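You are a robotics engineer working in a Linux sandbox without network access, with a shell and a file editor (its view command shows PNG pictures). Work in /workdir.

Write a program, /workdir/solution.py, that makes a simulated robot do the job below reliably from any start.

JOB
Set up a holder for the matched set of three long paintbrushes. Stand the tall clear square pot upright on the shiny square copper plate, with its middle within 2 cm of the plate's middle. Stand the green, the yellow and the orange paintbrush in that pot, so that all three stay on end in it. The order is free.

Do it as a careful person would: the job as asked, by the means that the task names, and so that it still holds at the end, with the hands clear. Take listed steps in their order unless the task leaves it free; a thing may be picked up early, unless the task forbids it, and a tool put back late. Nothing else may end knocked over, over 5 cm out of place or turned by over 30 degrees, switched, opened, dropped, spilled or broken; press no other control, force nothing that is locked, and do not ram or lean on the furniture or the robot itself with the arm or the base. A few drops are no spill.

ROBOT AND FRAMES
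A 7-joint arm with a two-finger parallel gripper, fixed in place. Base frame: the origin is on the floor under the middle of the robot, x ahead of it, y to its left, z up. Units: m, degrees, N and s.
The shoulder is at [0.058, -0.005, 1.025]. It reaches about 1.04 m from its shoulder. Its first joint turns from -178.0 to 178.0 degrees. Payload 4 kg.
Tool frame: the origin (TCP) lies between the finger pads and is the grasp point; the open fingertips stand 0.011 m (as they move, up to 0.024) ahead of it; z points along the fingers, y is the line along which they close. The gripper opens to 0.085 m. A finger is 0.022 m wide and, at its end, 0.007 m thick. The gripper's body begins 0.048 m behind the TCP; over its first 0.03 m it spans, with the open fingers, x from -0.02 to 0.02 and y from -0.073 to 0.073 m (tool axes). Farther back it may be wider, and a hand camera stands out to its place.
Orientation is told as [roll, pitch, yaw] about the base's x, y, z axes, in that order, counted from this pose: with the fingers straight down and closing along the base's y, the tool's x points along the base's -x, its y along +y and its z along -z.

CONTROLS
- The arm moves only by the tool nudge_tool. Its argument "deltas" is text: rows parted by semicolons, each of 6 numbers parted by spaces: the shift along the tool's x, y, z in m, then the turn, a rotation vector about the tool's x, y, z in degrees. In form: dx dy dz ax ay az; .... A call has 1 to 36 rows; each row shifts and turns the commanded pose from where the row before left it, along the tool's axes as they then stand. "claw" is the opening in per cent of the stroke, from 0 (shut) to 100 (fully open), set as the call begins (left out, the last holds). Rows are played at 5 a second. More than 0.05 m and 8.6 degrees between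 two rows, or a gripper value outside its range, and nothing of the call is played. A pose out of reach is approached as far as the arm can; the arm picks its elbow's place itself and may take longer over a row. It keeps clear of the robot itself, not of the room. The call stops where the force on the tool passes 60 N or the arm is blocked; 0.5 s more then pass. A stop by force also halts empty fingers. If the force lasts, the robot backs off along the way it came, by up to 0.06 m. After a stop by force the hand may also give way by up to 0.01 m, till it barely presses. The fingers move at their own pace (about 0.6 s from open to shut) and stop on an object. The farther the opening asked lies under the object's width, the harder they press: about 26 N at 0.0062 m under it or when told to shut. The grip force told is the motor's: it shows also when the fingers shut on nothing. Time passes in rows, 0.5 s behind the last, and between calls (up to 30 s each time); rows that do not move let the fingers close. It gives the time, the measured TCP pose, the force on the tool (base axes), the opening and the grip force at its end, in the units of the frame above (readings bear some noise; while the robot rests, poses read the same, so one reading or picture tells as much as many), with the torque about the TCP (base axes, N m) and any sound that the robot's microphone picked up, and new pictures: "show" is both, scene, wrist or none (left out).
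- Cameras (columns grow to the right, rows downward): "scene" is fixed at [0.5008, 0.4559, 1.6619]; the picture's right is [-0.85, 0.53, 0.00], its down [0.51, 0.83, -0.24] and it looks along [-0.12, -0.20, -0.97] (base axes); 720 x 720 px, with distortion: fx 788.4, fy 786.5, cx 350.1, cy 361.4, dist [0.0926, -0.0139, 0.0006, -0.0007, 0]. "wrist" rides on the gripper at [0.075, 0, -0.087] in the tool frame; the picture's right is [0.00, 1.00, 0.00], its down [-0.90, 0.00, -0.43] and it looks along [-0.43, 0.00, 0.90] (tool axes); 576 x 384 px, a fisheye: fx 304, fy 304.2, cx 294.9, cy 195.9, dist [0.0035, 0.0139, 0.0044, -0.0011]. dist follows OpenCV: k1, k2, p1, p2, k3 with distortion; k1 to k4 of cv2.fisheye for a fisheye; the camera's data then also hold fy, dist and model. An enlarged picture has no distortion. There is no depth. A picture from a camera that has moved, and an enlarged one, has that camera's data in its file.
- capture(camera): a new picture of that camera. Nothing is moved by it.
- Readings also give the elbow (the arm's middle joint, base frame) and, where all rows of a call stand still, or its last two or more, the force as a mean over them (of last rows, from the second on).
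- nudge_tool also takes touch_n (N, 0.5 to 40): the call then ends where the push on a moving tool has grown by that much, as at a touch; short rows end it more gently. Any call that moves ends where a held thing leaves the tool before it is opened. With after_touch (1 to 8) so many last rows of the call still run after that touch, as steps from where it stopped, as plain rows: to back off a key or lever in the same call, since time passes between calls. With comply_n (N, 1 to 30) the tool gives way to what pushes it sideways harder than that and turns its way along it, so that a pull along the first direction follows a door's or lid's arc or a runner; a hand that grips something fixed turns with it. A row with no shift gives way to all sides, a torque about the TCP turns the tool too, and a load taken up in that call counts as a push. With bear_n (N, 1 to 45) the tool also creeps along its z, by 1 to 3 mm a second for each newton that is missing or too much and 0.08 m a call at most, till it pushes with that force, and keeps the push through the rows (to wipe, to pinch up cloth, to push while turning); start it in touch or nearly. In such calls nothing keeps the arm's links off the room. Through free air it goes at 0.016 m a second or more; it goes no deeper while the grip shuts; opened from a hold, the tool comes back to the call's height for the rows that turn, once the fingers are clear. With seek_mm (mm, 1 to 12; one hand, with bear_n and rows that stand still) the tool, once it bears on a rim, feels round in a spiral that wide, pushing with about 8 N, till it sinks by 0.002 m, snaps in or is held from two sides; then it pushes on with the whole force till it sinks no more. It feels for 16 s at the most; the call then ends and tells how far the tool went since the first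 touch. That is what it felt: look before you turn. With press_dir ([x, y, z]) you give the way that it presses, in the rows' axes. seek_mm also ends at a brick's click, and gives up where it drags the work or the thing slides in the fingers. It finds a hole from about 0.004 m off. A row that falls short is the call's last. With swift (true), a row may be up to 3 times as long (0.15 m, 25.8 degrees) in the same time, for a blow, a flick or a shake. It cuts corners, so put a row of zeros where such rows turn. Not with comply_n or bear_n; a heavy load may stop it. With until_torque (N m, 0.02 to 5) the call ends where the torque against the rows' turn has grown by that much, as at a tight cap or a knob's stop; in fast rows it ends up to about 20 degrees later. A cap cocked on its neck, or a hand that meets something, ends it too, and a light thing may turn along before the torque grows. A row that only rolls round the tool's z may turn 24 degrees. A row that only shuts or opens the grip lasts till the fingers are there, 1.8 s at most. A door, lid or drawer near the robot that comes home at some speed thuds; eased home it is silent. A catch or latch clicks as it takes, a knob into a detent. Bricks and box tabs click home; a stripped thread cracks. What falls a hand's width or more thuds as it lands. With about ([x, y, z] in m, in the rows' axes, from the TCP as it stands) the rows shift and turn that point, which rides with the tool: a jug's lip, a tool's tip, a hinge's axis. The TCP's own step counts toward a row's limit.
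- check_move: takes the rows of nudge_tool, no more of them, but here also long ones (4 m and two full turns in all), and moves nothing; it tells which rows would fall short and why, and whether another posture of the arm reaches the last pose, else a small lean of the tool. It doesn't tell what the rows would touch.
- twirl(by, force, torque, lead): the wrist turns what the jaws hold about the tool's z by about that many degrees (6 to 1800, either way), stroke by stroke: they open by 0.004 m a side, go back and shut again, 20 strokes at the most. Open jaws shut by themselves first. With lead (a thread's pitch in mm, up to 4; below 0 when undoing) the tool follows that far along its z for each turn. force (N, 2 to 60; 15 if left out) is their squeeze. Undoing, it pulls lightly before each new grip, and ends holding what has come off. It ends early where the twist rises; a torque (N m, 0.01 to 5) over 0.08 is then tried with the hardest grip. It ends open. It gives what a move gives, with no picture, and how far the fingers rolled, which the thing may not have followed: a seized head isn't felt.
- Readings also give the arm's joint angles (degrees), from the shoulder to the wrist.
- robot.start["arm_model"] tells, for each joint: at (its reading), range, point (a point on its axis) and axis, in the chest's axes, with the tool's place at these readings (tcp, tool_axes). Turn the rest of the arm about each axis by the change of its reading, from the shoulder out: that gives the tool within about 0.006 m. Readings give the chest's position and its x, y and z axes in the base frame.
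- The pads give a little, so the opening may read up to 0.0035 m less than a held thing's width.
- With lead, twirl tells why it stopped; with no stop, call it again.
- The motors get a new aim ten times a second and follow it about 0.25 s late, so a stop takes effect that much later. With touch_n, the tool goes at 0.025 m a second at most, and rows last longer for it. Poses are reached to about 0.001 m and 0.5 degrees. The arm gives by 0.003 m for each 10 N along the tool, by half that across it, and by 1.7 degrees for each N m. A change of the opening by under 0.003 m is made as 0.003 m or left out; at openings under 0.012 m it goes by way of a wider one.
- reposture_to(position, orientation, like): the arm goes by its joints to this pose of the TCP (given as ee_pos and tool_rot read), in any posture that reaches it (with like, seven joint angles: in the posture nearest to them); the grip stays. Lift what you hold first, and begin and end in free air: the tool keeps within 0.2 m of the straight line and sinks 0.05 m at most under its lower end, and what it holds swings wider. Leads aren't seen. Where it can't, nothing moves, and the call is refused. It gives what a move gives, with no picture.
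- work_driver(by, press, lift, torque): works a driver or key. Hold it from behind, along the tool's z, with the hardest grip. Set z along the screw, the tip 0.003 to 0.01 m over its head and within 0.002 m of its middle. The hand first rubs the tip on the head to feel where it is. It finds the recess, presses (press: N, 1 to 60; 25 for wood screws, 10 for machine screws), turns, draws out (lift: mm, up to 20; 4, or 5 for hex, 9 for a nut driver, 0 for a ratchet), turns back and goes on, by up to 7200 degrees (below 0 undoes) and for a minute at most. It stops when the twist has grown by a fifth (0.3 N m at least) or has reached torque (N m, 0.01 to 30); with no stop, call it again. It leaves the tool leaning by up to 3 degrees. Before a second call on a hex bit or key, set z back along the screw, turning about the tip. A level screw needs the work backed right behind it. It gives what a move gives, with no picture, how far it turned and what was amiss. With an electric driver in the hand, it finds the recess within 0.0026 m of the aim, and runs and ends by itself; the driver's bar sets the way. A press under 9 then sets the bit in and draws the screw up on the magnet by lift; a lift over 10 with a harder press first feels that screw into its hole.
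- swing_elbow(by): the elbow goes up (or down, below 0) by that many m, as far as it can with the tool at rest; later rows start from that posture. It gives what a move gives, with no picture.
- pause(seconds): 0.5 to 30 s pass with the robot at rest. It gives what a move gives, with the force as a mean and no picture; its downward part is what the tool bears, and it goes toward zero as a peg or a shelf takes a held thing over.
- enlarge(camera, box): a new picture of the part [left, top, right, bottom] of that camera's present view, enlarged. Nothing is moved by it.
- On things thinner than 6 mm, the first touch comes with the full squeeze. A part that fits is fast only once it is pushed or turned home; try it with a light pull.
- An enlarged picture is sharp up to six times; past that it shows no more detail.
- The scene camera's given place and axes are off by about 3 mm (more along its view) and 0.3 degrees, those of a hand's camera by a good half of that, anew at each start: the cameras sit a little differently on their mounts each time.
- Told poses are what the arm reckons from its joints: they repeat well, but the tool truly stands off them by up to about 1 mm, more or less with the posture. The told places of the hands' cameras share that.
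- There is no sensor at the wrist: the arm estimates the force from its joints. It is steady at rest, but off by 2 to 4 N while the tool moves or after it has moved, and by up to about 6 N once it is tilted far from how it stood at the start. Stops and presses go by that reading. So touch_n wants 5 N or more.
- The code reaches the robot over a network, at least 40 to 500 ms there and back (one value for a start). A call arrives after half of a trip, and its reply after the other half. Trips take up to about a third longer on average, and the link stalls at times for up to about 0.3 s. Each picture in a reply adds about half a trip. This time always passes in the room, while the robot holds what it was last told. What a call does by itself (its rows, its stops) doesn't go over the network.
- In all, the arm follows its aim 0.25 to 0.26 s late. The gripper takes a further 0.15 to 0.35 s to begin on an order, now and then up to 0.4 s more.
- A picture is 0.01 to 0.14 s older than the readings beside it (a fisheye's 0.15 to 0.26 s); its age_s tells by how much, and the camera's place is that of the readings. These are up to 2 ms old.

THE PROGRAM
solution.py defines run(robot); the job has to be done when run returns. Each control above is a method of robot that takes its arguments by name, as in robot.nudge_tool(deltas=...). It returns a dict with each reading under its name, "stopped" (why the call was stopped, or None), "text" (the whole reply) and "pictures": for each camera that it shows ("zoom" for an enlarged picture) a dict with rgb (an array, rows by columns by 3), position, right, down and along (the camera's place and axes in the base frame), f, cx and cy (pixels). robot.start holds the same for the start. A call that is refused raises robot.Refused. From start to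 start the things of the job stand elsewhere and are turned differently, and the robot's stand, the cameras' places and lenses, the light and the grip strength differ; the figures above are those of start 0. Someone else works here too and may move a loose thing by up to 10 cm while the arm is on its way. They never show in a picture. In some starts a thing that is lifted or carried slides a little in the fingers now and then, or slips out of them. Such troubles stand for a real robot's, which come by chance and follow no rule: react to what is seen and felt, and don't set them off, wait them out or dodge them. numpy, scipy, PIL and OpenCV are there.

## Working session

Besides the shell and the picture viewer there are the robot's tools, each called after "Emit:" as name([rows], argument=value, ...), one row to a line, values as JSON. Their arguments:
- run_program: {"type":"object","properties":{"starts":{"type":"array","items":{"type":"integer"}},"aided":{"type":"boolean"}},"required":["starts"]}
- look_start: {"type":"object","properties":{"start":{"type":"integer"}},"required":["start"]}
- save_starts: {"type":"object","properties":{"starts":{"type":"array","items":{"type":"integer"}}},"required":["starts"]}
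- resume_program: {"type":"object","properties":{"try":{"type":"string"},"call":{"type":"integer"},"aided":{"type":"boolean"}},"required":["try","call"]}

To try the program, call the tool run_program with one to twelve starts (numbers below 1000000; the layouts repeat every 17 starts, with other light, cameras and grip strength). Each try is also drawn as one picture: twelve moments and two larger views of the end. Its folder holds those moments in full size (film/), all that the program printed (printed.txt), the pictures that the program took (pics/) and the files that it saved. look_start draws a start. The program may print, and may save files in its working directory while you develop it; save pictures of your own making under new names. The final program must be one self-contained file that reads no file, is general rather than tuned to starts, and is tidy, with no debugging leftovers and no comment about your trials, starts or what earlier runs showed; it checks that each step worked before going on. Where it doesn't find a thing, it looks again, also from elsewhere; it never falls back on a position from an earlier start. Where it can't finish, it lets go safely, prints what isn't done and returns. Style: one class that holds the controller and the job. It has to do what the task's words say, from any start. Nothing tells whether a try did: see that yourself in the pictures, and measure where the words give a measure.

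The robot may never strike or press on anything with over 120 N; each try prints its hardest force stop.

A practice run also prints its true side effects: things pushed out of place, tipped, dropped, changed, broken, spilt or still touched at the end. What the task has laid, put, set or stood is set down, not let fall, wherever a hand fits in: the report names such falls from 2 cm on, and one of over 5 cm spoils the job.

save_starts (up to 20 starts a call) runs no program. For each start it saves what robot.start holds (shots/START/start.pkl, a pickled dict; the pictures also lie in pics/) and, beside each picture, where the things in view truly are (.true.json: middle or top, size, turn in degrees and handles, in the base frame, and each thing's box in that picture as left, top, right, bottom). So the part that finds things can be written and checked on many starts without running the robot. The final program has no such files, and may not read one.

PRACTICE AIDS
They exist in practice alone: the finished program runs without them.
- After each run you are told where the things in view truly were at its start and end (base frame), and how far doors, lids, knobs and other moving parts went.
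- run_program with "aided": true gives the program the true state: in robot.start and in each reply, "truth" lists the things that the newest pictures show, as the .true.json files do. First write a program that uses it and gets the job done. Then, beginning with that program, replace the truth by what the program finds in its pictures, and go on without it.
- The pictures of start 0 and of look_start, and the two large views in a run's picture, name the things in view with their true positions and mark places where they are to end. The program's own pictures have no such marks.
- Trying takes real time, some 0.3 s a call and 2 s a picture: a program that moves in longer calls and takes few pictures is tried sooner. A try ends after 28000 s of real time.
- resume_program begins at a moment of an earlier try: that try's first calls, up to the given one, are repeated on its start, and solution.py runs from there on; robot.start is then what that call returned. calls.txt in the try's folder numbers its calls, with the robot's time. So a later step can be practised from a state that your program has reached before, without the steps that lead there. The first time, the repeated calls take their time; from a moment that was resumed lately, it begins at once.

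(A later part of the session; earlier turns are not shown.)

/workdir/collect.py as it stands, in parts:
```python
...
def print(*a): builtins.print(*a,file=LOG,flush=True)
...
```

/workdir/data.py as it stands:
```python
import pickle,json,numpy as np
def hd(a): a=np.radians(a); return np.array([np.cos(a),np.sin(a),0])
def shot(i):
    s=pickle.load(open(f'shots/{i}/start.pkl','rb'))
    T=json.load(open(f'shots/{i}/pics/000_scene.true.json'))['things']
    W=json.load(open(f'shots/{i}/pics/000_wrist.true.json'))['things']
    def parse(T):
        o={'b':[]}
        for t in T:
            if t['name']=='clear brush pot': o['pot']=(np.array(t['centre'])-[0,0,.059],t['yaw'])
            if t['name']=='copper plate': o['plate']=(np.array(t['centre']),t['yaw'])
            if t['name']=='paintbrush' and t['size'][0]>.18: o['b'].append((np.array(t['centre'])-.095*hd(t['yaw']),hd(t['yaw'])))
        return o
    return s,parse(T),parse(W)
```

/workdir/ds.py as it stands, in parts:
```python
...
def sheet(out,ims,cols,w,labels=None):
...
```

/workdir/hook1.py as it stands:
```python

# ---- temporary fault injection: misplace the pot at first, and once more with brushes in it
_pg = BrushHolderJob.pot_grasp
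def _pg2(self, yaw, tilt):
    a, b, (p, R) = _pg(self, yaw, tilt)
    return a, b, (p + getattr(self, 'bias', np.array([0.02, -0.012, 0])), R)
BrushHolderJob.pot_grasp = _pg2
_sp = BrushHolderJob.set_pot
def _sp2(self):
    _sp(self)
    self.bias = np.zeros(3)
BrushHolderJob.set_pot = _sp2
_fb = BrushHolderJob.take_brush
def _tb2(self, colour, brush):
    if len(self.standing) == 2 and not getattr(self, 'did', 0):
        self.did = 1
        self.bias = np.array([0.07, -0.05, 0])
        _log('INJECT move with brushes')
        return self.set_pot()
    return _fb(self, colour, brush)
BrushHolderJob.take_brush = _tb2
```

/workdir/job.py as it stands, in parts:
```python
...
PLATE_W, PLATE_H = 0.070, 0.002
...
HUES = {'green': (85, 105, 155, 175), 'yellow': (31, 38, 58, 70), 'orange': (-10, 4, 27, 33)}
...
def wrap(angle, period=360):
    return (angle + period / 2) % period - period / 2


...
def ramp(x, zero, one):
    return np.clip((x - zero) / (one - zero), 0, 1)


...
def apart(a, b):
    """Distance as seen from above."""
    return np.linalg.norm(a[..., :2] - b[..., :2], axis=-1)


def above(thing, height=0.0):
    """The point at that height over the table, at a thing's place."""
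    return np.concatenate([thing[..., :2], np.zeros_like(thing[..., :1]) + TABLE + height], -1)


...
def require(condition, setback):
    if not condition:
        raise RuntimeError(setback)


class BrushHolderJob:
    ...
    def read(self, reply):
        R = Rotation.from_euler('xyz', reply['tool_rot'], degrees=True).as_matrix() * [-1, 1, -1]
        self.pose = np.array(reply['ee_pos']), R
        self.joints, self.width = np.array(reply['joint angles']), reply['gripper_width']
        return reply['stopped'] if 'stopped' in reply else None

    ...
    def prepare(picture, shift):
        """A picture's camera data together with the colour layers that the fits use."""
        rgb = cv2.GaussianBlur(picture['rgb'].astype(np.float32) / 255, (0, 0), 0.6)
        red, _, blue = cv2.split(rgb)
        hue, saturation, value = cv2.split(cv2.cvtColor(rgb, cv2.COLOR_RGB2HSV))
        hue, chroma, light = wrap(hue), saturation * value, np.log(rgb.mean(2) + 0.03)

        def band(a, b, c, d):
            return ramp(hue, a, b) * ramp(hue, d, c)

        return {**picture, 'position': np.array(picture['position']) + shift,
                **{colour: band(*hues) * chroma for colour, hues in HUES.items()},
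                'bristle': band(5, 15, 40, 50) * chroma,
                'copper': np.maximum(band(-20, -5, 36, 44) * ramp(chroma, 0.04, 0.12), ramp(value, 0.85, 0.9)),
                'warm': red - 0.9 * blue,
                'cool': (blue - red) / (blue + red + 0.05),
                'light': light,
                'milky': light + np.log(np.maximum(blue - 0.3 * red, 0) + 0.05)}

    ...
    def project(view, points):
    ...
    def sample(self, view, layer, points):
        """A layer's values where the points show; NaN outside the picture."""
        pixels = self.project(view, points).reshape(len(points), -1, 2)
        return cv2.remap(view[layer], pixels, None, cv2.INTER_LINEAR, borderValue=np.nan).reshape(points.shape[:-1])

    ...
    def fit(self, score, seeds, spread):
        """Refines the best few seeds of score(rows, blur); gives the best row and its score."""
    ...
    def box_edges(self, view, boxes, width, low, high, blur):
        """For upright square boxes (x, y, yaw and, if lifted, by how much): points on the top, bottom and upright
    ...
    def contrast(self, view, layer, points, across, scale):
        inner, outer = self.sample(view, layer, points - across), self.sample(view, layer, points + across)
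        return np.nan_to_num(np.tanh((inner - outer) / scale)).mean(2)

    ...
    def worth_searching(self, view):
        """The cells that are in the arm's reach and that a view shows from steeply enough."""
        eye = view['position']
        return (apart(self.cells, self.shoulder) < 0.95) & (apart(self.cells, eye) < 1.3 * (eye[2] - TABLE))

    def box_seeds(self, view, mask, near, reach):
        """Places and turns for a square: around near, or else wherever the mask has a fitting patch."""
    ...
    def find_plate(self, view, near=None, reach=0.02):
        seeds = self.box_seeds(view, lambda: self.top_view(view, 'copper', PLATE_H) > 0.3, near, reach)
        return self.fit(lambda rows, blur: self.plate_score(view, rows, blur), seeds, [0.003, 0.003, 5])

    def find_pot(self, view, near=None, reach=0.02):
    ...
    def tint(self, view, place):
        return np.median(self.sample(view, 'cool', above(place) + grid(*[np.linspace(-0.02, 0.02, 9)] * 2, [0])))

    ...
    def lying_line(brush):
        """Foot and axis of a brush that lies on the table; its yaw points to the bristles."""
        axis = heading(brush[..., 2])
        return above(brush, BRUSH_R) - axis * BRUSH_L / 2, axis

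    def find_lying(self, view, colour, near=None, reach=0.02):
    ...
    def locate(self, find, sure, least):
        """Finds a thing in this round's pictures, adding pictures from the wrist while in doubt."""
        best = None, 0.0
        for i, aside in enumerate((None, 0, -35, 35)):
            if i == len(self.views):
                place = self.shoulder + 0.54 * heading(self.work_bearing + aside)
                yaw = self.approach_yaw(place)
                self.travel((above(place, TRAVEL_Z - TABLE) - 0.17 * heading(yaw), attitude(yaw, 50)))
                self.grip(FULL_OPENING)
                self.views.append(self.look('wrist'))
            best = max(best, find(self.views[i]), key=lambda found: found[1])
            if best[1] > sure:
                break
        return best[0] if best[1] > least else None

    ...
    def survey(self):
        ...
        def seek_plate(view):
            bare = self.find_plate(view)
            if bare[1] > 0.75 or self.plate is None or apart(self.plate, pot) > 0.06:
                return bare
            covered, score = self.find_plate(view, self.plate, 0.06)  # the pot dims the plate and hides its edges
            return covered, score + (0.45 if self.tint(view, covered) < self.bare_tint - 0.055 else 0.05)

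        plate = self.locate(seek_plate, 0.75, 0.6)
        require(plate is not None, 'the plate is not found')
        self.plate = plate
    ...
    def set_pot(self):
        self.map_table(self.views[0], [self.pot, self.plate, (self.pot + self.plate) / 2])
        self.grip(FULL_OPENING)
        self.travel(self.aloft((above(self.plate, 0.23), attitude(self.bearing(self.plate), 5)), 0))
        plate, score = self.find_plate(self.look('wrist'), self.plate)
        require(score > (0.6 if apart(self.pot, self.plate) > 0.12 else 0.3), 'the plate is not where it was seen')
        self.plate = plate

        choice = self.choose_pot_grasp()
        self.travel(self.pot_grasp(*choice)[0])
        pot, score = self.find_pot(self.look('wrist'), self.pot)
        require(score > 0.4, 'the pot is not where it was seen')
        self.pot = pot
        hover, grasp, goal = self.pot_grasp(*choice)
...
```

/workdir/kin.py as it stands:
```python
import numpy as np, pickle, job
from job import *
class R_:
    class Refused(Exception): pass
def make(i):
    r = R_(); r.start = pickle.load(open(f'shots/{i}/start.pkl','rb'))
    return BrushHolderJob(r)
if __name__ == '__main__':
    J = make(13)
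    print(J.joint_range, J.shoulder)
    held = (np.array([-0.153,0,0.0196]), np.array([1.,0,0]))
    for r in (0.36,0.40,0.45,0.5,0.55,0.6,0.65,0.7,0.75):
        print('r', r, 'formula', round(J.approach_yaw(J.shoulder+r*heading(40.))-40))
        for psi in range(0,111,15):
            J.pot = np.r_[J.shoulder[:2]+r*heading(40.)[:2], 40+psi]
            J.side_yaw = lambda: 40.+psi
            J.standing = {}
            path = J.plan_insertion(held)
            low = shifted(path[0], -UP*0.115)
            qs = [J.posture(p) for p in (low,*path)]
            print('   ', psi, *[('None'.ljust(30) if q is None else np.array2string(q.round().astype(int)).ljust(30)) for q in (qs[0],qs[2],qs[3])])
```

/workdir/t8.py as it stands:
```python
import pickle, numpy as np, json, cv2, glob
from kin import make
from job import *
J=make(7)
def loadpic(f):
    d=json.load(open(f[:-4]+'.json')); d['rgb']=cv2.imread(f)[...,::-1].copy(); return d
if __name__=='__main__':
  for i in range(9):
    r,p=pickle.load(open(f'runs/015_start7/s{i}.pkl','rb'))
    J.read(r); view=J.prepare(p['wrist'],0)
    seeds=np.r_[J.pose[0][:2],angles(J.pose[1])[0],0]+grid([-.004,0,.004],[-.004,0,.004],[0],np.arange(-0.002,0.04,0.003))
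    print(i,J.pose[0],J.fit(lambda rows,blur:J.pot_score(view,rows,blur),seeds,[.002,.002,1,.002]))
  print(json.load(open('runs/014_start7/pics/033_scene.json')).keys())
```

Emit:
run_program(starts=[28,11,33,3,41,48])

```text
start 28: the program ran to its end; ended at 29 s after 15 calls; force stops 0; side effects: none; picture: runs/021_start28/film.png
truly, at the start (base frame, m): clear brush pot middle [0.468, 0.505, 0.779], turned -24.0 degrees; copper plate middle [0.262, 0.417, 0.721], turned -89.0 degrees; paintbrush middle [0.44, 0.219, 0.725], turned -72.0 degrees; clear pot top [0.468, 0.505, 0.724], turned -24.0 degrees; paintbrush middle [0.637, 0.192, 0.725], turned -132.0 degrees; paintbrush middle [0.44, 0.374, 0.725], turned -35.0 degrees
truly, at the end (base frame, m): clear brush pot middle [0.468, 0.505, 0.779], turned -24.0 degrees; copper plate middle [0.262, 0.417, 0.721], turned -89.0 degrees; clear pot top [0.468, 0.505, 0.724], turned -24.0 degrees; paintbrush middle [0.637, 0.192, 0.725], turned -132.0 degrees; paintbrush middle [0.44, 0.374, 0.725], turned -35.0 degrees; folded card middle [0.208, 0.581, 0.767], turned -33.0 degrees; dry clay piece middle [0.312, 0.613, 0.73], turned -95.0 degrees; clay hedgehog middle [0.354, 0.649, 0.733], turned 145.0 degrees; green paper middle [0.177, 0.601, 0.72], its own corners [[0.027, 0.597, 0.72], [0.159, 0.452, 0.72], [0.326, 0.605, 0.72], [0.194, 0.75, 0.72]], 100% lying open; puff paint bottle lid middle [0.476, 0.686, 0.778], turned -45.0 degrees; clay scraper middle [0.408, 0.658, 0.722], turned -83.0 degrees; dry clay piece middle [0.374, 0.68, 0.729], turned -95.0 degrees; wet plaster plaque middle [0.601, 0.437, 0.724], turned -45.0 degrees; crumpled tissue middle [0.242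, 0.678, 0.726], turned 31.0 degrees; clay snail middle [0.29, 0.703, 0.738], turned 155.0 degrees; puff paint bottle middle [0.476, 0.686, 0.746], turned -45.0 degrees

start 11: the program ran to its end; ended at 31 s after 16 calls; force stops 0; side effects: none; picture: runs/021_start11/film.png
truly, at the start (base frame, m): clear brush pot middle [0.468, 0.505, 0.779], turned -24.0 degrees; copper plate middle [0.262, 0.417, 0.721], turned -89.0 degrees; paintbrush middle [0.44, 0.219, 0.725], turned -72.0 degrees; clear pot top [0.468, 0.505, 0.724], turned -24.0 degrees; paintbrush middle [0.637, 0.192, 0.725], turned -132.0 degrees; paintbrush middle [0.44, 0.374, 0.725], turned -35.0 degrees
truly, at the end (base frame, m): clear brush pot middle [0.468, 0.505, 0.779], turned -24.0 degrees; copper plate middle [0.262, 0.417, 0.721], turned -89.0 degrees; paintbrush middle [0.44, 0.219, 0.725], turned -72.0 degrees; paintbrush middle [0.637, 0.192, 0.725], turned -132.0 degrees; paintbrush middle [0.44, 0.374, 0.725], turned -35.0 degrees; folded card middle [0.208, 0.581, 0.767], turned -33.0 degrees; dry clay piece middle [0.312, 0.613, 0.73], turned -95.0 degrees; green paper middle [0.177, 0.601, 0.72], its own corners [[0.027, 0.597, 0.72], [0.159, 0.452, 0.72], [0.326, 0.605, 0.72], [0.194, 0.75, 0.72]], 100% lying open; clay hedgehog middle [0.354, 0.649, 0.733], turned 145.0 degrees; crumpled tissue middle [0.242, 0.678, 0.726], turned 31.0 degrees; clay snail middle [0.29, 0.703, 0.738], turned 155.0 degrees; dry clay piece middle [0.374, 0.68, 0.729], turned -95.0 degrees; clay scraper middle [0.408, 0.658, 0.722], turned -83.0 degrees; puff paint bottle lid middle [0.476, 0.686, 0.778], turned -45.0 degrees; clay duck middle [0.32, 0.73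, 0.749], turned 120.0 degrees; dry clay piece middle [0.25, 0.731, 0.728], turned -95.0 degrees

start 33: the program ran to its end; ended at 29 s after 16 calls; force stops 0; side effects: none; picture: runs/021_start33/film.png
truly, at the start (base frame, m): clear brush pot middle [0.56, 0.642, 0.779], turned 55.0 degrees; copper plate middle [0.376, 0.451, 0.721], turned 118.0 degrees; paintbrush middle [0.513, 0.115, 0.725], turned 122.0 degrees; clear pot top [0.56, 0.642, 0.724], turned 55.0 degrees; paintbrush middle [0.51, 0.217, 0.725], turned 136.0 degrees; paintbrush middle [0.554, 0.263, 0.725], turned -29.0 degrees; folded card middle [0.208, 0.581, 0.767], turned -33.0 degrees; green paper middle [0.177, 0.601, 0.72], its own corners [[0.027, 0.597, 0.72], [0.159, 0.452, 0.72], [0.326, 0.605, 0.72], [0.194, 0.75, 0.72]], 100% lying open; dry clay piece middle [0.312, 0.613, 0.73], turned -95.0 degrees; crumpled tissue middle [0.242, 0.678, 0.726], turned 31.0 degrees; spatula middle [0.072, 0.717, 0.721], turned 10.0 degrees; slime cup middle [0.131, 0.737, 0.737], turned -45.0 degrees; toothpick middle [0.007, 0.714, 0.721], turned -107.0 degrees; clay snail middle [0.29, 0.703, 0.738], turned 155.0 degrees; clay hedgehog middle [0.354, 0.649, 0.733], turned 145.0 degrees; dry clay piece middle [0.25, 0.731, 0.728], turned -95.0 degrees
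truly, at the end (base frame, m): clear brush pot middle [0.56, 0.642, 0.779], turned 55.0 degrees; copper plate middle [0.376, 0.451, 0.721], turned 118.0 degrees; paintbrush middle [0.513, 0.115, 0.725], turned 122.0 degrees; clear pot top [0.56, 0.642, 0.724], turned 55.0 degrees; paintbrush middle [0.51, 0.217, 0.725], turned 136.0 degrees; paintbrush middle [0.554, 0.263, 0.725], turned -29.0 degrees; folded card middle [0.208, 0.581, 0.767], turned -33.0 degrees; dry clay piece middle [0.312, 0.613, 0.73], turned -95.0 degrees; green paper middle [0.177, 0.601, 0.72], its own corners [[0.027, 0.597, 0.72], [0.159, 0.452, 0.72], [0.326, 0.605, 0.72], [0.194, 0.75, 0.72]], 100% lying open; clay hedgehog middle [0.354, 0.649, 0.733], turned 145.0 degrees; crumpled tissue middle [0.242, 0.678, 0.726], turned 31.0 degrees; clay snail middle [0.29, 0.703, 0.738], turned 155.0 degrees; dry clay piece middle [0.374, 0.68, 0.729], turned -95.0 degrees; clay duck middle [0.32, 0.73, 0.749], turned 120.0 degrees; clay scraper middle [0.408, 0.658, 0.722], turned -83.0 degrees; dry clay piece middle [0.25, 0.731, 0.728], turned -95.0 degrees

start 3: the program ran to its end; ended at 26 s after 16 calls; force stops 0; side effects: none; picture: runs/021_start3/film.png
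truly, at the start (base frame, m): clear brush pot middle [0.277, 0.355, 0.779], turned -134.0 degrees; copper plate middle [0.339, 0.414, 0.721], turned -112.0 degrees; paintbrush middle [0.287, 0.259, 0.725], turned -43.0 degrees; clear pot top [0.277, 0.355, 0.724], turned -134.0 degrees; paintbrush middle [0.582, 0.138, 0.725], turned -86.0 degrees; paintbrush middle [0.469, 0.305, 0.725], turned 123.0 degrees; wet plaster plaque middle [0.53, 0.437, 0.724], turned -45.0 degrees; rainbow picture disc middle [0.621, 0.426, 0.721], turned -45.0 degrees; folded card middle [0.137, 0.581, 0.767], turned -33.0 degrees; dry clay piece middle [0.242, 0.613, 0.73], turned -95.0 degrees; powdered star tile middle [0.601, 0.502, 0.722], turned -45.0 degrees; fish picture disc middle [0.672, 0.375, 0.721], turned -45.0 degrees; clay hedgehog middle [0.283, 0.649, 0.733], turned 145.0 degrees
truly, at the end (base frame, m): clear brush pot middle [0.277, 0.355, 0.779], turned -134.0 degrees; copper plate middle [0.339, 0.414, 0.721], turned -112.0 degrees; paintbrush middle [0.287, 0.259, 0.725], turned -43.0 degrees; clear pot top [0.277, 0.355, 0.724], turned -134.0 degrees; paintbrush middle [0.582, 0.138, 0.725], turned -86.0 degrees; paintbrush middle [0.469, 0.305, 0.725], turned 123.0 degrees; folded card middle [0.137, 0.581, 0.767], turned -33.0 degrees; dry clay piece middle [0.242, 0.613, 0.73], turned -95.0 degrees; clay hedgehog middle [0.283, 0.649, 0.733], turned 145.0 degrees; puff paint bottle lid middle [0.406, 0.686, 0.778], turned -45.0 degrees; clay scraper middle [0.338, 0.658, 0.722], turned -83.0 degrees; wet plaster plaque middle [0.53, 0.437, 0.724], turned -45.0 degrees; dry clay piece middle [0.304, 0.68, 0.729], turned -95.0 degrees; puff paint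 bottle middle [0.406, 0.686, 0.746], turned -45.0 degrees; green paper middle [0.106, 0.601, 0.72], its own corners [[-0.044, 0.597, 0.72], [0.088, 0.452, 0.72], [0.256, 0.605, 0.72], [0.124, 0.75, 0.72]], 100% lying open; clay snail middle [0.219, 0.703, 0.738], turned 155.0 degrees

start 41: the program ran to its end; ended at 27 s after 16 calls; force stops 0; side effects: none; picture: runs/021_start41/film.png
truly, at the start (base frame, m): clear brush pot middle [0.38, 0.449, 0.779], turned -141.0 degrees; copper plate middle [0.213, 0.358, 0.721], turned -43.0 degrees; paintbrush middle [0.551, 0.105, 0.725], turned -5.0 degrees; clear pot top [0.38, 0.449, 0.724], turned -141.0 degrees; paintbrush middle [0.416, 0.242, 0.725], turned -44.0 degrees; paintbrush middle [0.54, 0.323, 0.725], turned 146.0 degrees; scratch art board middle [0.744, 0.235, 0.721], turned -45.0 degrees; wet plaster plaque middle [0.566, 0.402, 0.724], turned -45.0 degrees; fish picture disc middle [0.707, 0.34, 0.721], turned -45.0 degrees; rainbow picture disc middle [0.656, 0.391, 0.721], turned -45.0 degrees; wooden stylus middle [0.786, 0.277, 0.724], turned -45.0 degrees; badge shell middle [0.755, 0.388, 0.722], turned -45.0 degrees; powdered star tile middle [0.636, 0.467, 0.722], turned -45.0 degrees; badge shell middle [0.704, 0.439, 0.722], turned -45.0 degrees; blank plywood gift tag middle [0.857, 0.105, 0.721], turned -45.0 degrees; clay slug middle [0.863, 0.297, 0.735], turned -45.0 degrees
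truly, at the end (base frame, m): clear brush pot middle [0.38, 0.449, 0.779], turned -141.0 degrees; copper plate middle [0.213, 0.358, 0.721], turned -43.0 degrees; paintbrush middle [0.551, 0.105, 0.725], turned -5.0 degrees; clear pot top [0.38, 0.449, 0.724], turned -141.0 degrees; paintbrush middle [0.416, 0.242, 0.725], turned -44.0 degrees; paintbrush middle [0.54, 0.323, 0.725], turned 146.0 degrees; folded card middle [0.172, 0.546, 0.767], turned -33.0 degrees; dry clay piece middle [0.277, 0.577, 0.73], turned -95.0 degrees; clay hedgehog middle [0.319, 0.614, 0.733], turned 145.0 degrees; puff paint bottle lid middle [0.441, 0.651, 0.778], turned -45.0 degrees; clay scraper middle [0.373, 0.622, 0.722], turned -83.0 degrees; dry clay piece middle [0.339, 0.645, 0.729], turned -95.0 degrees; puff paint bottle middle [0.441, 0.651, 0.746], turned -45.0 degrees; green paper middle [0.141, 0.566, 0.72], its own corners [[-0.009, 0.562, 0.72], [0.123, 0.417, 0.72], [0.291, 0.57, 0.72], [0.159, 0.715, 0.72]], 100% lying open; clay snail middle [0.254, 0.668, 0.738], turned 155.0 degrees; wet plaster plaque middle [0.566, 0.402, 0.724], turned -45.0 degrees

start 48: the program ran to its end; ended at 28 s after 16 calls; force stops 0; side effects: none; picture: runs/021_start48/film.png
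truly, at the start (base frame, m): clear brush pot middle [0.479, 0.521, 0.779], turned 114.0 degrees; copper plate middle [0.286, 0.38, 0.721], turned -179.0 degrees; paintbrush middle [0.508, 0.135, 0.725], turned 133.0 degrees; clear pot top [0.479, 0.521, 0.724], turned 114.0 degrees; paintbrush middle [0.509, 0.338, 0.725], turned -165.0 degrees; paintbrush middle [0.621, 0.207, 0.725], turned -143.0 degrees; scratch art board middle [0.779, 0.27, 0.721], turned -45.0 degrees; blank plywood gift tag middle [0.892, 0.14, 0.721], turned -45.0 degrees
truly, at the end (base frame, m): clear brush pot middle [0.479, 0.521, 0.779], turned 114.0 degrees; copper plate middle [0.286, 0.38, 0.721], turned -179.0 degrees; clear pot top [0.479, 0.521, 0.724], turned 114.0 degrees; paintbrush middle [0.509, 0.338, 0.725], turned -165.0 degrees; paintbrush middle [0.621, 0.207, 0.725], turned -143.0 degrees; folded card middle [0.208, 0.581, 0.767], turned -33.0 degrees; dry clay piece middle [0.312, 0.613, 0.73], turned -95.0 degrees; clay hedgehog middle [0.354, 0.649, 0.733], turned 145.0 degrees; wet plaster plaque middle [0.601, 0.437, 0.724], turned -45.0 degrees; puff paint bottle lid middle [0.476, 0.686, 0.778], turned -45.0 degrees; clay scraper middle [0.408, 0.658, 0.722], turned -83.0 degrees; green paper middle [0.177, 0.601, 0.72], its own corners [[0.027, 0.597, 0.72], [0.159, 0.452, 0.72], [0.326, 0.605, 0.72], [0.194, 0.75, 0.72]], 100% lying open; dry clay piece middle [0.374, 0.68, 0.729], turned -95.0 degrees; puff paint bottle middle [0.476, 0.686, 0.746], turned -45.0 degrees; clay snail middle [0.29, 0.703, 0.738], turned 155.0 degrees; crumpled tissue middle [0.242, 0.678, 0.726], turned 31.0 degrees
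```

```bash
cd /workdir && cat > t28.py <<'EOF'
from heldset import *
from kin import make
from data import shot
import ds
ims=[]
for i in (28,11,33,3,41,48):
    s,T,W=shot(i); J=make(i); J.pot=np.r_[T['pot'][0][:2],T['pot'][1]]
    for f in sorted(glob.glob(f'runs/021_start{i}/pics/*.png'))[2:]:
        v=J.prepare(loadpic(f),0); o=[]
        if 'wrist' in f and len(ims)<12: ims.append(v['rgb'])
        for name,find in (('pot',J.find_pot),('plate',J.find_plate)):
            r,sc=find(v); e=9 if r is None else apart(r,T[name][0])
            o.append('%s %.2f%s'%(name,sc,' ' if e<.015 else '!'))
        for c in HUES:
            b,sc=J.find_lying(v,c); e=9
            if b is not None:
                ff,a=J.lying_line(b); e=min([apart(ff,x)+0.1*np.linalg.norm(a-aa) for x,aa in T['b']])
            o.append('%s %.2f%s'%(c[0],sc,' ' if e<.02 else '!'))
        print(i,f[-13:],' '.join(o))
ds.sheet('v/a.png',ims,3,576)
EOF
python3 t28.py
```

```text
28 004_scene.png pot 0.93  plate 0.49! g 0.93  y 0.94  o 0.94 
28 009_wrist.png pot 0.64  plate 0.97  g 0.86  y 0.66  o 0.91 
28 014_wrist.png pot 0.28! plate 0.61! g 0.85  y 0.89  o 0.85 
28 019_wrist.png pot 0.36! plate 0.52! g 0.00! y 0.18! o 0.43!
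11 005_scene.png pot 0.88  plate 0.87  g 0.92  y 0.93  o 0.91 
11 010_wrist.png pot 0.62  plate 1.00  g 0.92  y 0.22! o 0.93 
11 015_wrist.png pot 0.31! plate 0.59! g 0.93  y 0.88  o 0.89 
11 020_wrist.png pot 0.32! plate 0.90  g 0.00! y 0.23! o 0.47!
33 005_scene.png pot 0.92  plate 0.98  g 0.93  y 0.88  o 0.90 
33 010_wrist.png pot 0.49  plate 0.99  g 0.00! y 0.53  o 0.46 
33 015_wrist.png pot 0.35! plate 0.96  g 0.92  y 0.89  o 0.92 
33 020_wrist.png pot 0.29! plate 0.59! g 0.00! y 0.11! o 0.37!
3 005_scene.png pot 0.93  plate 1.00  g 0.94  y 0.92  o 0.91 
3 010_wrist.png pot 0.71  plate 0.97  g 0.44  y 0.32! o 0.85 
3 015_wrist.png pot 0.60  plate 0.58! g 0.84  y 0.84  o 0.75 
3 020_wrist.png pot 0.62  plate 0.99  g 0.00! y 0.07! o 0.45!
41 005_scene.png pot 0.93  plate 0.93  g 0.89  y 0.87  o 0.81 
41 010_wrist.png pot 0.24! plate 0.96  g 0.42! y 0.84  o 0.89 
41 015_wrist.png pot 0.18! plate 0.52! g 0.87  y 0.87  o 0.55 
41 020_wrist.png pot 0.88  plate 0.64  g 0.18! y 0.07! o 0.50!
48 005_scene.png pot 0.93  plate 0.99  g 0.91  y 0.92  o 0.92 
48 010_wrist.png pot 0.49  plate 0.97  g 0.87  y 0.89  o 0.69 
48 015_wrist.png pot 0.31! plate 0.14! g 0.86  y 0.76  o 0.90 
48 020_wrist.png pot 0.43! plate 0.44! g 0.00! y 0.06! o 0.39!
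```

View /workdir/v/a.png

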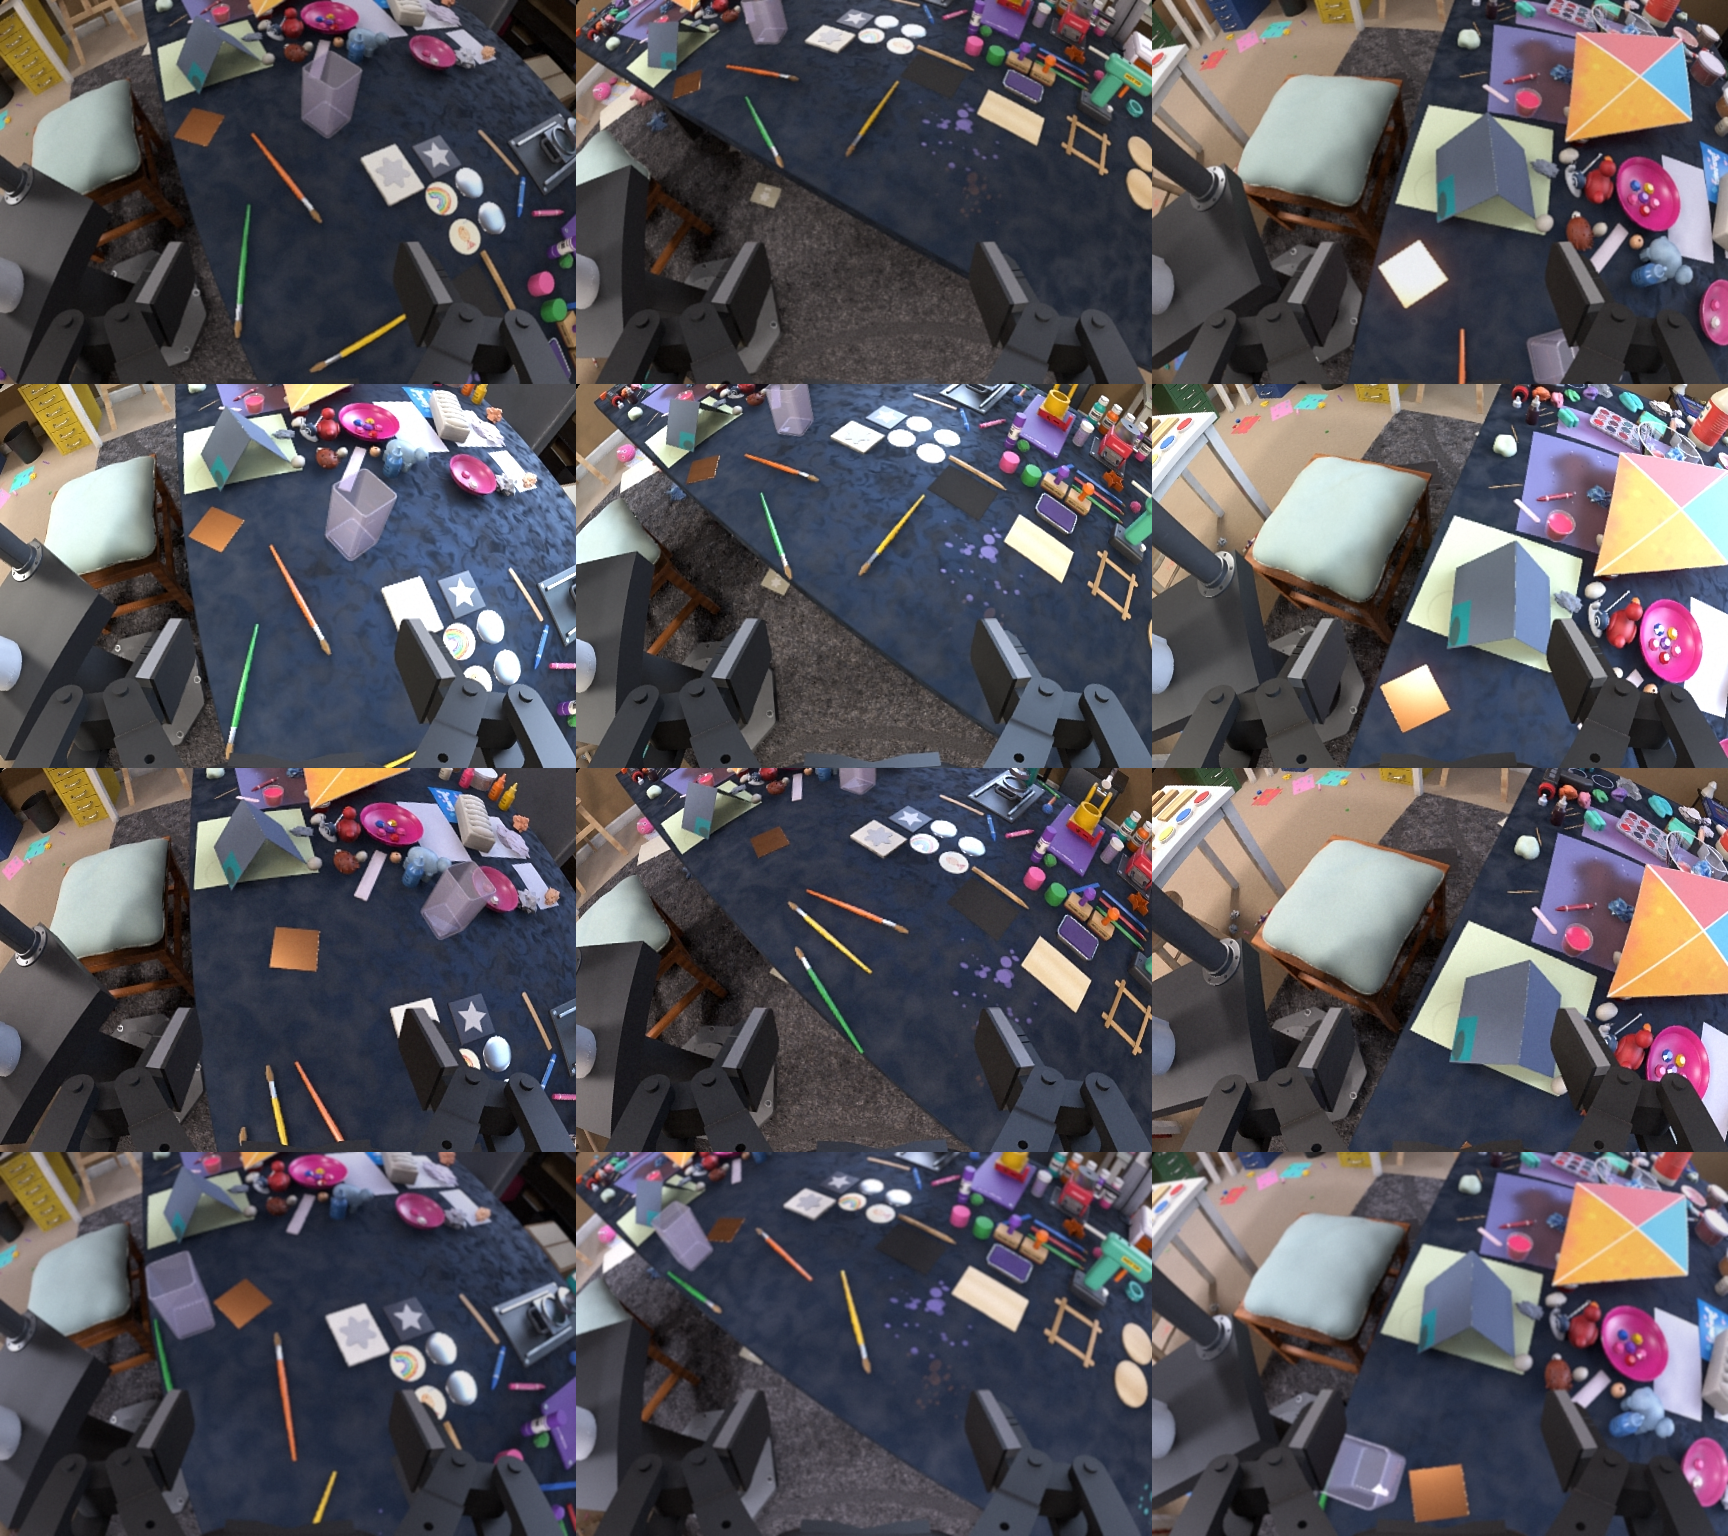

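```bash
cd /workdir && cat > t29.py <<'EOF'
from heldset import *
from kin import make
from data import shot
import ds
np.set_printoptions(precision=2,suppress=True,linewidth=200)
def prof(J,v,pl,tag):
    pts,ac,_=J.box_edges(v,pl[None],PLATE_W,.001,.002,1)
    ks=np.arange(-3,9)
    print(tag,'warm ',np.array([np.nanmedian(J.sample(v,'warm',pts[:,:4]+k*ac[:,:4])) for k in ks]))
    print(tag,'light',np.array([np.nanmedian(J.sample(v,'light',pts[:,:4]+k*ac[:,:4])) for k in ks]))
def lightfit(J,v,near):
    def sc(rows,blur):
        p,a,_=J.box_edges(v,rows,PLATE_W,.001,.002,blur); return J.contrast(v,'light',p[:,:4],a[:,:4],2).mean(1)
    return J.fit(sc,J.box_seeds(v,None,near,.015),[.003,.003,5])[0]
ims=[]
for i,f in ((28,None),(47,None),(20,None),(28,'runs/021_start28/pics/019_wrist.png'),(11,None)):
    s,T,W=shot(i); J=make(i)
    v=J.prepare(s['pictures']['scene'] if f is None else loadpic(f),0)
    pl=lightfit(J,v,T['plate'][0]); prof(J,v,pl,'%d plate'%i)
    c=J.project(v,above(pl)[None])[0].astype(int); ims.append(v['rgb'][c[1]-50:c[1]+50,c[0]-50:c[0]+50])
pl=lightfit(J,v,np.array([.601,.437])); prof(J,v,pl,'plaque')
c=J.project(v,above(pl)[None])[0].astype(int); ims.append(v['rgb'][c[1]-50:c[1]+50,c[0]-50:c[0]+50])
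ds.sheet('v/a.png',ims,6,300)
EOF
python3 t29.py
```

```text
28 plate warm  [0.06 0.07 0.11 0.14 0.12 0.1  0.07 0.05 0.03 0.02 0.01 0.  ]
28 plate light [-0.04 -0.04 -0.08 -0.54 -1.15 -1.22 -1.23 -1.26 -1.27 -1.29 -1.31 -1.32]
47 plate warm  [ 0.36  0.41  0.39  0.26  0.07  0.   -0.02 -0.02 -0.03 -0.03 -0.03 -0.03]
47 plate light [-0.67 -0.47 -0.43 -0.82 -1.42 -1.52 -1.5  -1.47 -1.46 -1.46 -1.48 -1.49]
20 plate warm  [ 0.36  0.34  0.24  0.07  0.02 -0.03 -0.06 -0.06 -0.06 -0.06 -0.06 -0.07]
20 plate light [-0.79 -0.8  -0.8  -1.09 -1.45 -1.47 -1.44 -1.43 -1.4  -1.4  -1.4  -1.4 ]
28 plate warm  [0.11 0.12 0.14 0.15 0.12 0.09 0.07 0.06 0.04 0.03 0.02 0.02]
28 plate light [-0.04 -0.05 -0.12 -0.47 -1.03 -1.25 -1.24 -1.26 -1.27 -1.29 -1.31 -1.33]
11 plate warm  [ 0.28  0.29  0.28  0.2   0.09  0.02 -0.02 -0.03 -0.04 -0.04 -0.05 -0.05]
11 plate light [-0.04 -0.04 -0.09 -0.51 -1.04 -1.13 -1.12 -1.13 -1.14 -1.14 -1.16 -1.16]
plaque warm  [ 0.1   0.1   0.1   0.05 -0.   -0.04 -0.07 -0.08 -0.09 -0.09 -0.1  -0.1 ]
plaque light [ 0.03  0.03  0.   -0.29 -1.07 -1.4  -1.36 -1.3  -1.26 -1.22 -1.2  -1.19]
```

View /workdir/v/a.png

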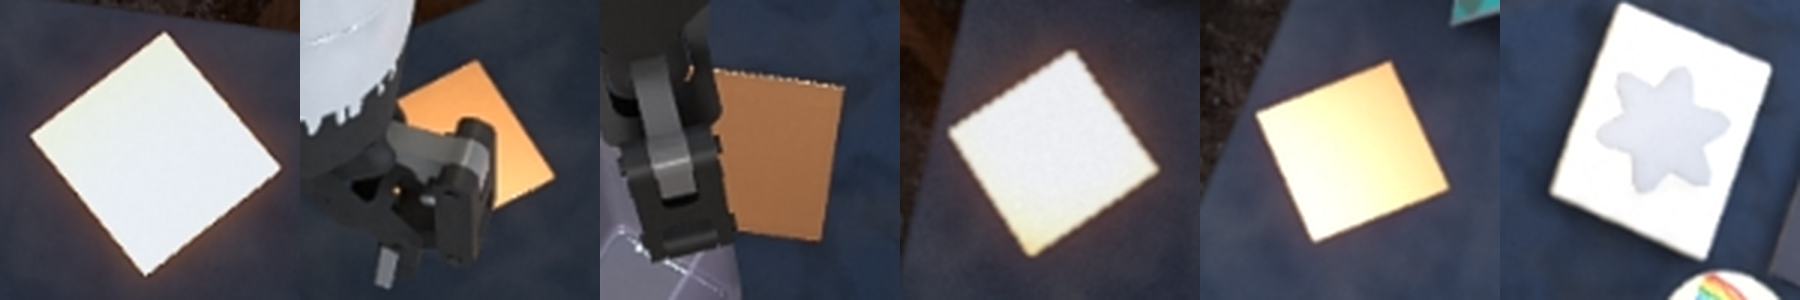

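```bash
cd /workdir && python3 - <<'EOF'
s=open('/workdir/job.py').read()
def rep(a,b):
    global s
    assert s.count(a)==1,a
    s=s.replace(a,b)
rep('''        hue, chroma, light = wrap(hue), saturation * value, np.log(rgb.mean(2) + 0.03)
''','''        hue, chroma, light, glare = wrap(hue), saturation * value, np.log(rgb.mean(2) + 0.03), ramp(value, 0.8, 0.9)
''')
rep("ramp(chroma, 0.04, 0.12), ramp(value, 0.85, 0.9)),","ramp(chroma, 0.04, 0.12), 0.6 * glare),")
rep("'warm': red - 0.9 * blue,","'warm': red - 0.9 * blue + 0.25 * glare,")
rep('''            if bare[1] > 0.75 or self.plate is None or apart(self.plate, pot) > 0.06:
                return bare
            covered, score = self.find_plate(view, self.plate, 0.06)  # the pot dims the plate and hides its edges
            return covered, score + (0.45 if self.tint(view, covered) < self.bare_tint - 0.055 else 0.05)

        plate = self.locate(seek_plate, 0.75, 0.6)
''','''            if self.plate is None or apart(self.plate, pot) > 0.06:
                return bare
            covered, score = self.find_plate(view, self.plate, 0.06)  # the pot dims the plate and hides its edges
            score += 0.45 if self.tint(view, covered) < self.bare_tint - 0.055 else 0.1
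            return max(bare, (covered, score), key=lambda found: found[1])

        plate = self.locate(seek_plate, 0.89, 0.7)
''')
rep("enumerate((None, 0, -35, 35))","enumerate((None, 0, -30, 22))")
open('/workdir/job.py','w').write(s)
EOF
cat > t30.py <<'EOF'
from heldset import *
from kin import make
from data import shot
import sys
ph=[]
for i in range(57):
    s,T,W=shot(i); J=make(i)
    if 'plate' not in T: continue
    v=J.prepare(s['pictures']['scene'],0)
    p,sc=J.find_plate(v); e=apart(p,T['plate'][0])
    if sc<.92 or e>.015: print(i,round(sc,2),round(e,3),round(J.find_plate(v,T['plate'][0])[1],2))
    ws=J.worth_searching(v); J.worth_searching=lambda view: ws&(apart(J.cells,T['plate'][0])>0.09)
    p,sc=J.find_plate(v); ph.append((round(sc,2),i,None if p is None else tuple(p[:2].round(2).tolist())))
print(sorted(ph)[::-1][:10])
EOF
cat > t31.py <<'EOF'
from heldset import *
from kin import make
from data import shot
# covered plate: last scene picture of finished runs
for run in sorted(glob.glob('runs/01[4789]_start*')+glob.glob('runs/020_start17')):
    i=int(run.split('start')[1]); s,T,W=shot(i); J=make(i)
    sc=sorted(glob.glob(run+'/pics/*scene.png'))
    v0=J.prepare(loadpic(sc[1]),0); v=J.prepare(loadpic(sc[-1]),0)
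    pot0,_=J.find_pot(v0); true=np.r_[T['plate'][0][:2],T['plate'][1]]
    b=J.find_plate(v); c=J.find_plate(v,true,0.06)
    print(run,'bare %.2f e%.3f | covered %.2f e%.3f dtint %.3f'%(b[1],apart(b[0],true),c[1],apart(c[0],true),J.tint(v,c[0])-J.tint(v0,pot0)))
EOF
(python3 t30.py > /tmp/a.txt & python3 t31.py > /tmp/b.txt; wait); cat /tmp/a.txt /tmp/b.txt; python3 t28.py | cut -c1-42
```

```text
11 0.88 0.006 0.88
20 0.53 0.006 0.53
27 0.88 0.009 0.88
28 0.84 0.005 0.84
41 0.92 0.003 0.92
43 0.88 0.005 0.88
45 0.88 0.003 0.88
47 0.53 0.705 0.47
[(0.72, 39, (0.91, 0.2)), (0.69, 22, (0.91, 0.2)), (0.68, 5, (0.91, 0.21)), (0.67, 45, (0.91, 0.11)), (0.66, 55, (0.87, 0.08)), (0.65, 15, (0.9, 0.12)), (0.64, 10, (0.94, 0.16)), (0.58, 26, (-0.41, 0.29)), (0.58, 2, (0.61, 0.36)), (0.57, 48, (0.59, 0.45))]
runs/014_start13 bare 0.66 e0.652 | covered 0.62 e0.005 dtint -0.162
runs/014_start2 bare 0.58 e0.309 | covered 0.67 e0.007 dtint -0.142
runs/014_start7 bare 0.58 e0.350 | covered 0.50 e0.001 dtint -0.043
runs/014_start9 bare 0.52 e0.603 | covered 0.55 e0.003 dtint -0.113
runs/017_start10 bare 0.59 e0.663 | covered 0.46 e0.005 dtint -0.084
runs/017_start11 bare 0.54 e0.544 | covered 0.88 e0.004 dtint -0.178
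runs/017_start12 bare 0.62 e0.548 | covered 0.47 e0.003 dtint -0.091
runs/017_start3 bare 0.60 e0.599 | covered 0.53 e0.001 dtint -0.106
runs/017_start5 bare 0.89 e0.009 | covered 0.89 e0.009 dtint -0.170
runs/017_start6 bare 0.50 e0.379 | covered 0.59 e0.007 dtint -0.091
runs/017_start8 bare 0.51 e0.248 | covered 0.84 e0.001 dtint -0.155
runs/018_start14 bare 0.49 e0.651 | covered 0.67 e0.005 dtint -0.067
runs/018_start15 bare 0.59 e0.660 | covered 0.49 e0.010 dtint -0.105
runs/018_start16 bare 0.55 e0.582 | covered 0.23 e0.005 dtint -0.087
runs/018_start5 bare 0.85 e0.007 | covered 0.85 e0.007 dtint -0.207
runs/019_start15 bare 0.59 e0.605 | covered 0.55 e0.006 dtint -0.120
runs/019_start16 bare 0.53 e0.582 | covered 0.52 e0.003 dtint -0.120
runs/019_start20 bare 0.43 e0.379 | covered 0.46 e0.005 dtint -0.091
runs/019_start22 bare 0.91 e0.007 | covered 0.91 e0.007 dtint -0.258
runs/020_start17 bare 0.53 e0.358 | covered 0.80 e0.009 dtint -0.196
28 004_scene.png pot 0.93  plate 0.84  g 0
28 009_wrist.png pot 0.64  plate 0.97  g 0
28 014_wrist.png pot 0.28! plate 0.68! g 0
28 019_wrist.png pot 0.36! plate 0.84  g 0
11 005_scene.png pot 0.88  plate 0.88  g 0
11 010_wrist.png pot 0.62  plate 1.00  g 0
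11 015_wrist.png pot 0.31! plate 0.56! g 0
11 020_wrist.png pot 0.32! plate 0.94  g 0
33 005_scene.png pot 0.92  plate 0.96  g 0
33 010_wrist.png pot 0.49  plate 0.99  g 0
33 015_wrist.png pot 0.35! plate 0.96  g 0
33 020_wrist.png pot 0.29! plate 0.57! g 0
3 005_scene.png pot 0.93  plate 1.00  g 0.
3 010_wrist.png pot 0.71  plate 0.97  g 0.
3 015_wrist.png pot 0.60  plate 0.68! g 0.
3 020_wrist.png pot 0.62  plate 0.99  g 0.
41 005_scene.png pot 0.93  plate 0.92  g 0
41 010_wrist.png pot 0.24! plate 0.96  g 0
41 015_wrist.png pot 0.18! plate 0.55! g 0
41 020_wrist.png pot 0.88  plate 0.61  g 0
48 005_scene.png pot 0.93  plate 0.96  g 0
48 010_wrist.png pot 0.49  plate 0.97  g 0
48 015_wrist.png pot 0.31! plate 0.14! g 0
48 020_wrist.png pot 0.43! plate 0.43! g 0
```

```bash
cd /workdir && python3 - <<'EOF'
s=open('/workdir/job.py').read()
def rep(a,b):
    global s
    assert s.count(a)==1,a
    s=s.replace(a,b)
rep("self.bare_tint - 0.055 else 0.1","self.bare_tint - 0.055 else 0.3")
rep("self.locate(seek_plate, 0.89, 0.7)","self.locate(seek_plate, 0.89, 0.74)")
rep("require(score > (0.6 if apart(self.pot, self.plate) > 0.12 else 0.3), 'the plate","require(score > (0.72 if apart(self.pot, self.plate) > 0.14 else 0.3), 'the plate")
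open('/workdir/job.py','w').write(s)
EOF
grep -h -B1 "choose_pot_grasp" runs/01[46789]_start*/log.txt runs/020*/log.txt | grep find_plate | sed 's/.*], \(.*\)).*/\1/' | sort | tr '\n' ' '; cat job.py devtail.py hook1.py > solution.py
```

```text
0.5573 0.5875 0.6982 0.7664 0.7711 0.8259 0.9356 0.9442 0.9612 0.9683 0.9693 0.9798 0.9822 0.9827 0.9836 0.9839 0.9844 0.9846 0.9851 0.9854 0.9864 0.9864 0.9866 0.9881 0.9891 0.9893 0.9893 0.9897 0.9899 0.9905 0.9921 0.9921 0.9928 0.9929 0.9929 0.9933 0.9934 
```

Emit:
run_program(starts=[28,37])

```text
start 28: the program ran to its end; ended at 537 s after 268 calls; force stops 0; side effects: none; picture: runs/022_start28/film.png
truly, at the start (base frame, m): clear brush pot middle [0.468, 0.505, 0.779], turned -24.0 degrees; copper plate middle [0.262, 0.417, 0.721], turned -89.0 degrees; paintbrush middle [0.44, 0.219, 0.725], turned -72.0 degrees; clear pot top [0.468, 0.505, 0.724], turned -24.0 degrees; paintbrush middle [0.637, 0.192, 0.725], turned -132.0 degrees; paintbrush middle [0.44, 0.374, 0.725], turned -35.0 degrees
truly, at the end (base frame, m): clear brush pot middle [0.262, 0.417, 0.781], turned -39.0 degrees; copper plate middle [0.262, 0.417, 0.721], turned -89.0 degrees; paintbrush middle [0.252, 0.425, 0.812], turned 143.0 degrees; clear pot top [0.262, 0.417, 0.726], turned -39.0 degrees; paintbrush middle [0.266, 0.442, 0.812], turned 127.0 degrees; paintbrush middle [0.239, 0.408, 0.812], turned 155.0 degrees
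Setback: the green brush is no longer between the fingers.
Done: the pot stands on the plate with the three brushes in it.

start 37: the program ran to its end; ended at 468 s after 276 calls; force stops 0; side effects: none; picture: runs/022_start37/film.png
truly, at the start (base frame, m): clear brush pot middle [0.277, 0.355, 0.779], turned -134.0 degrees; copper plate middle [0.339, 0.414, 0.721], turned -112.0 degrees; paintbrush middle [0.287, 0.259, 0.725], turned -43.0 degrees; clear pot top [0.277, 0.355, 0.724], turned -134.0 degrees; paintbrush middle [0.582, 0.138, 0.725], turned -86.0 degrees; paintbrush middle [0.469, 0.305, 0.725], turned 123.0 degrees; wet plaster plaque middle [0.53, 0.437, 0.724], turned -45.0 degrees; rainbow picture disc middle [0.621, 0.426, 0.721], turned -45.0 degrees; fish picture disc middle [0.672, 0.375, 0.721], turned -45.0 degrees; powdered star tile middle [0.601, 0.502, 0.722], turned -45.0 degrees; scratch art board middle [0.708, 0.27, 0.721], turned -45.0 degrees; badge shell middle [0.669, 0.474, 0.722], turned -45.0 degrees; badge shell middle [0.72, 0.423, 0.722], turned -45.0 degrees; wooden stylus middle [0.751, 0.313, 0.724], turned -45.0 degrees
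truly, at the end (base frame, m): clear brush pot middle [0.337, 0.416, 0.781], turned -139.0 degrees; copper plate middle [0.339, 0.415, 0.721], turned -112.0 degrees; paintbrush middle [0.313, 0.41, 0.812], turned 147.0 degrees; clear pot top [0.337, 0.416, 0.726], turned -139.0 degrees; paintbrush middle [0.325, 0.432, 0.818], turned 122.0 degrees; paintbrush middle [0.345, 0.439, 0.812], turned 114.0 degrees
Setback: the orange brush slipped from its grip.
Done: the pot stands on the plate with the three brushes in it.
```

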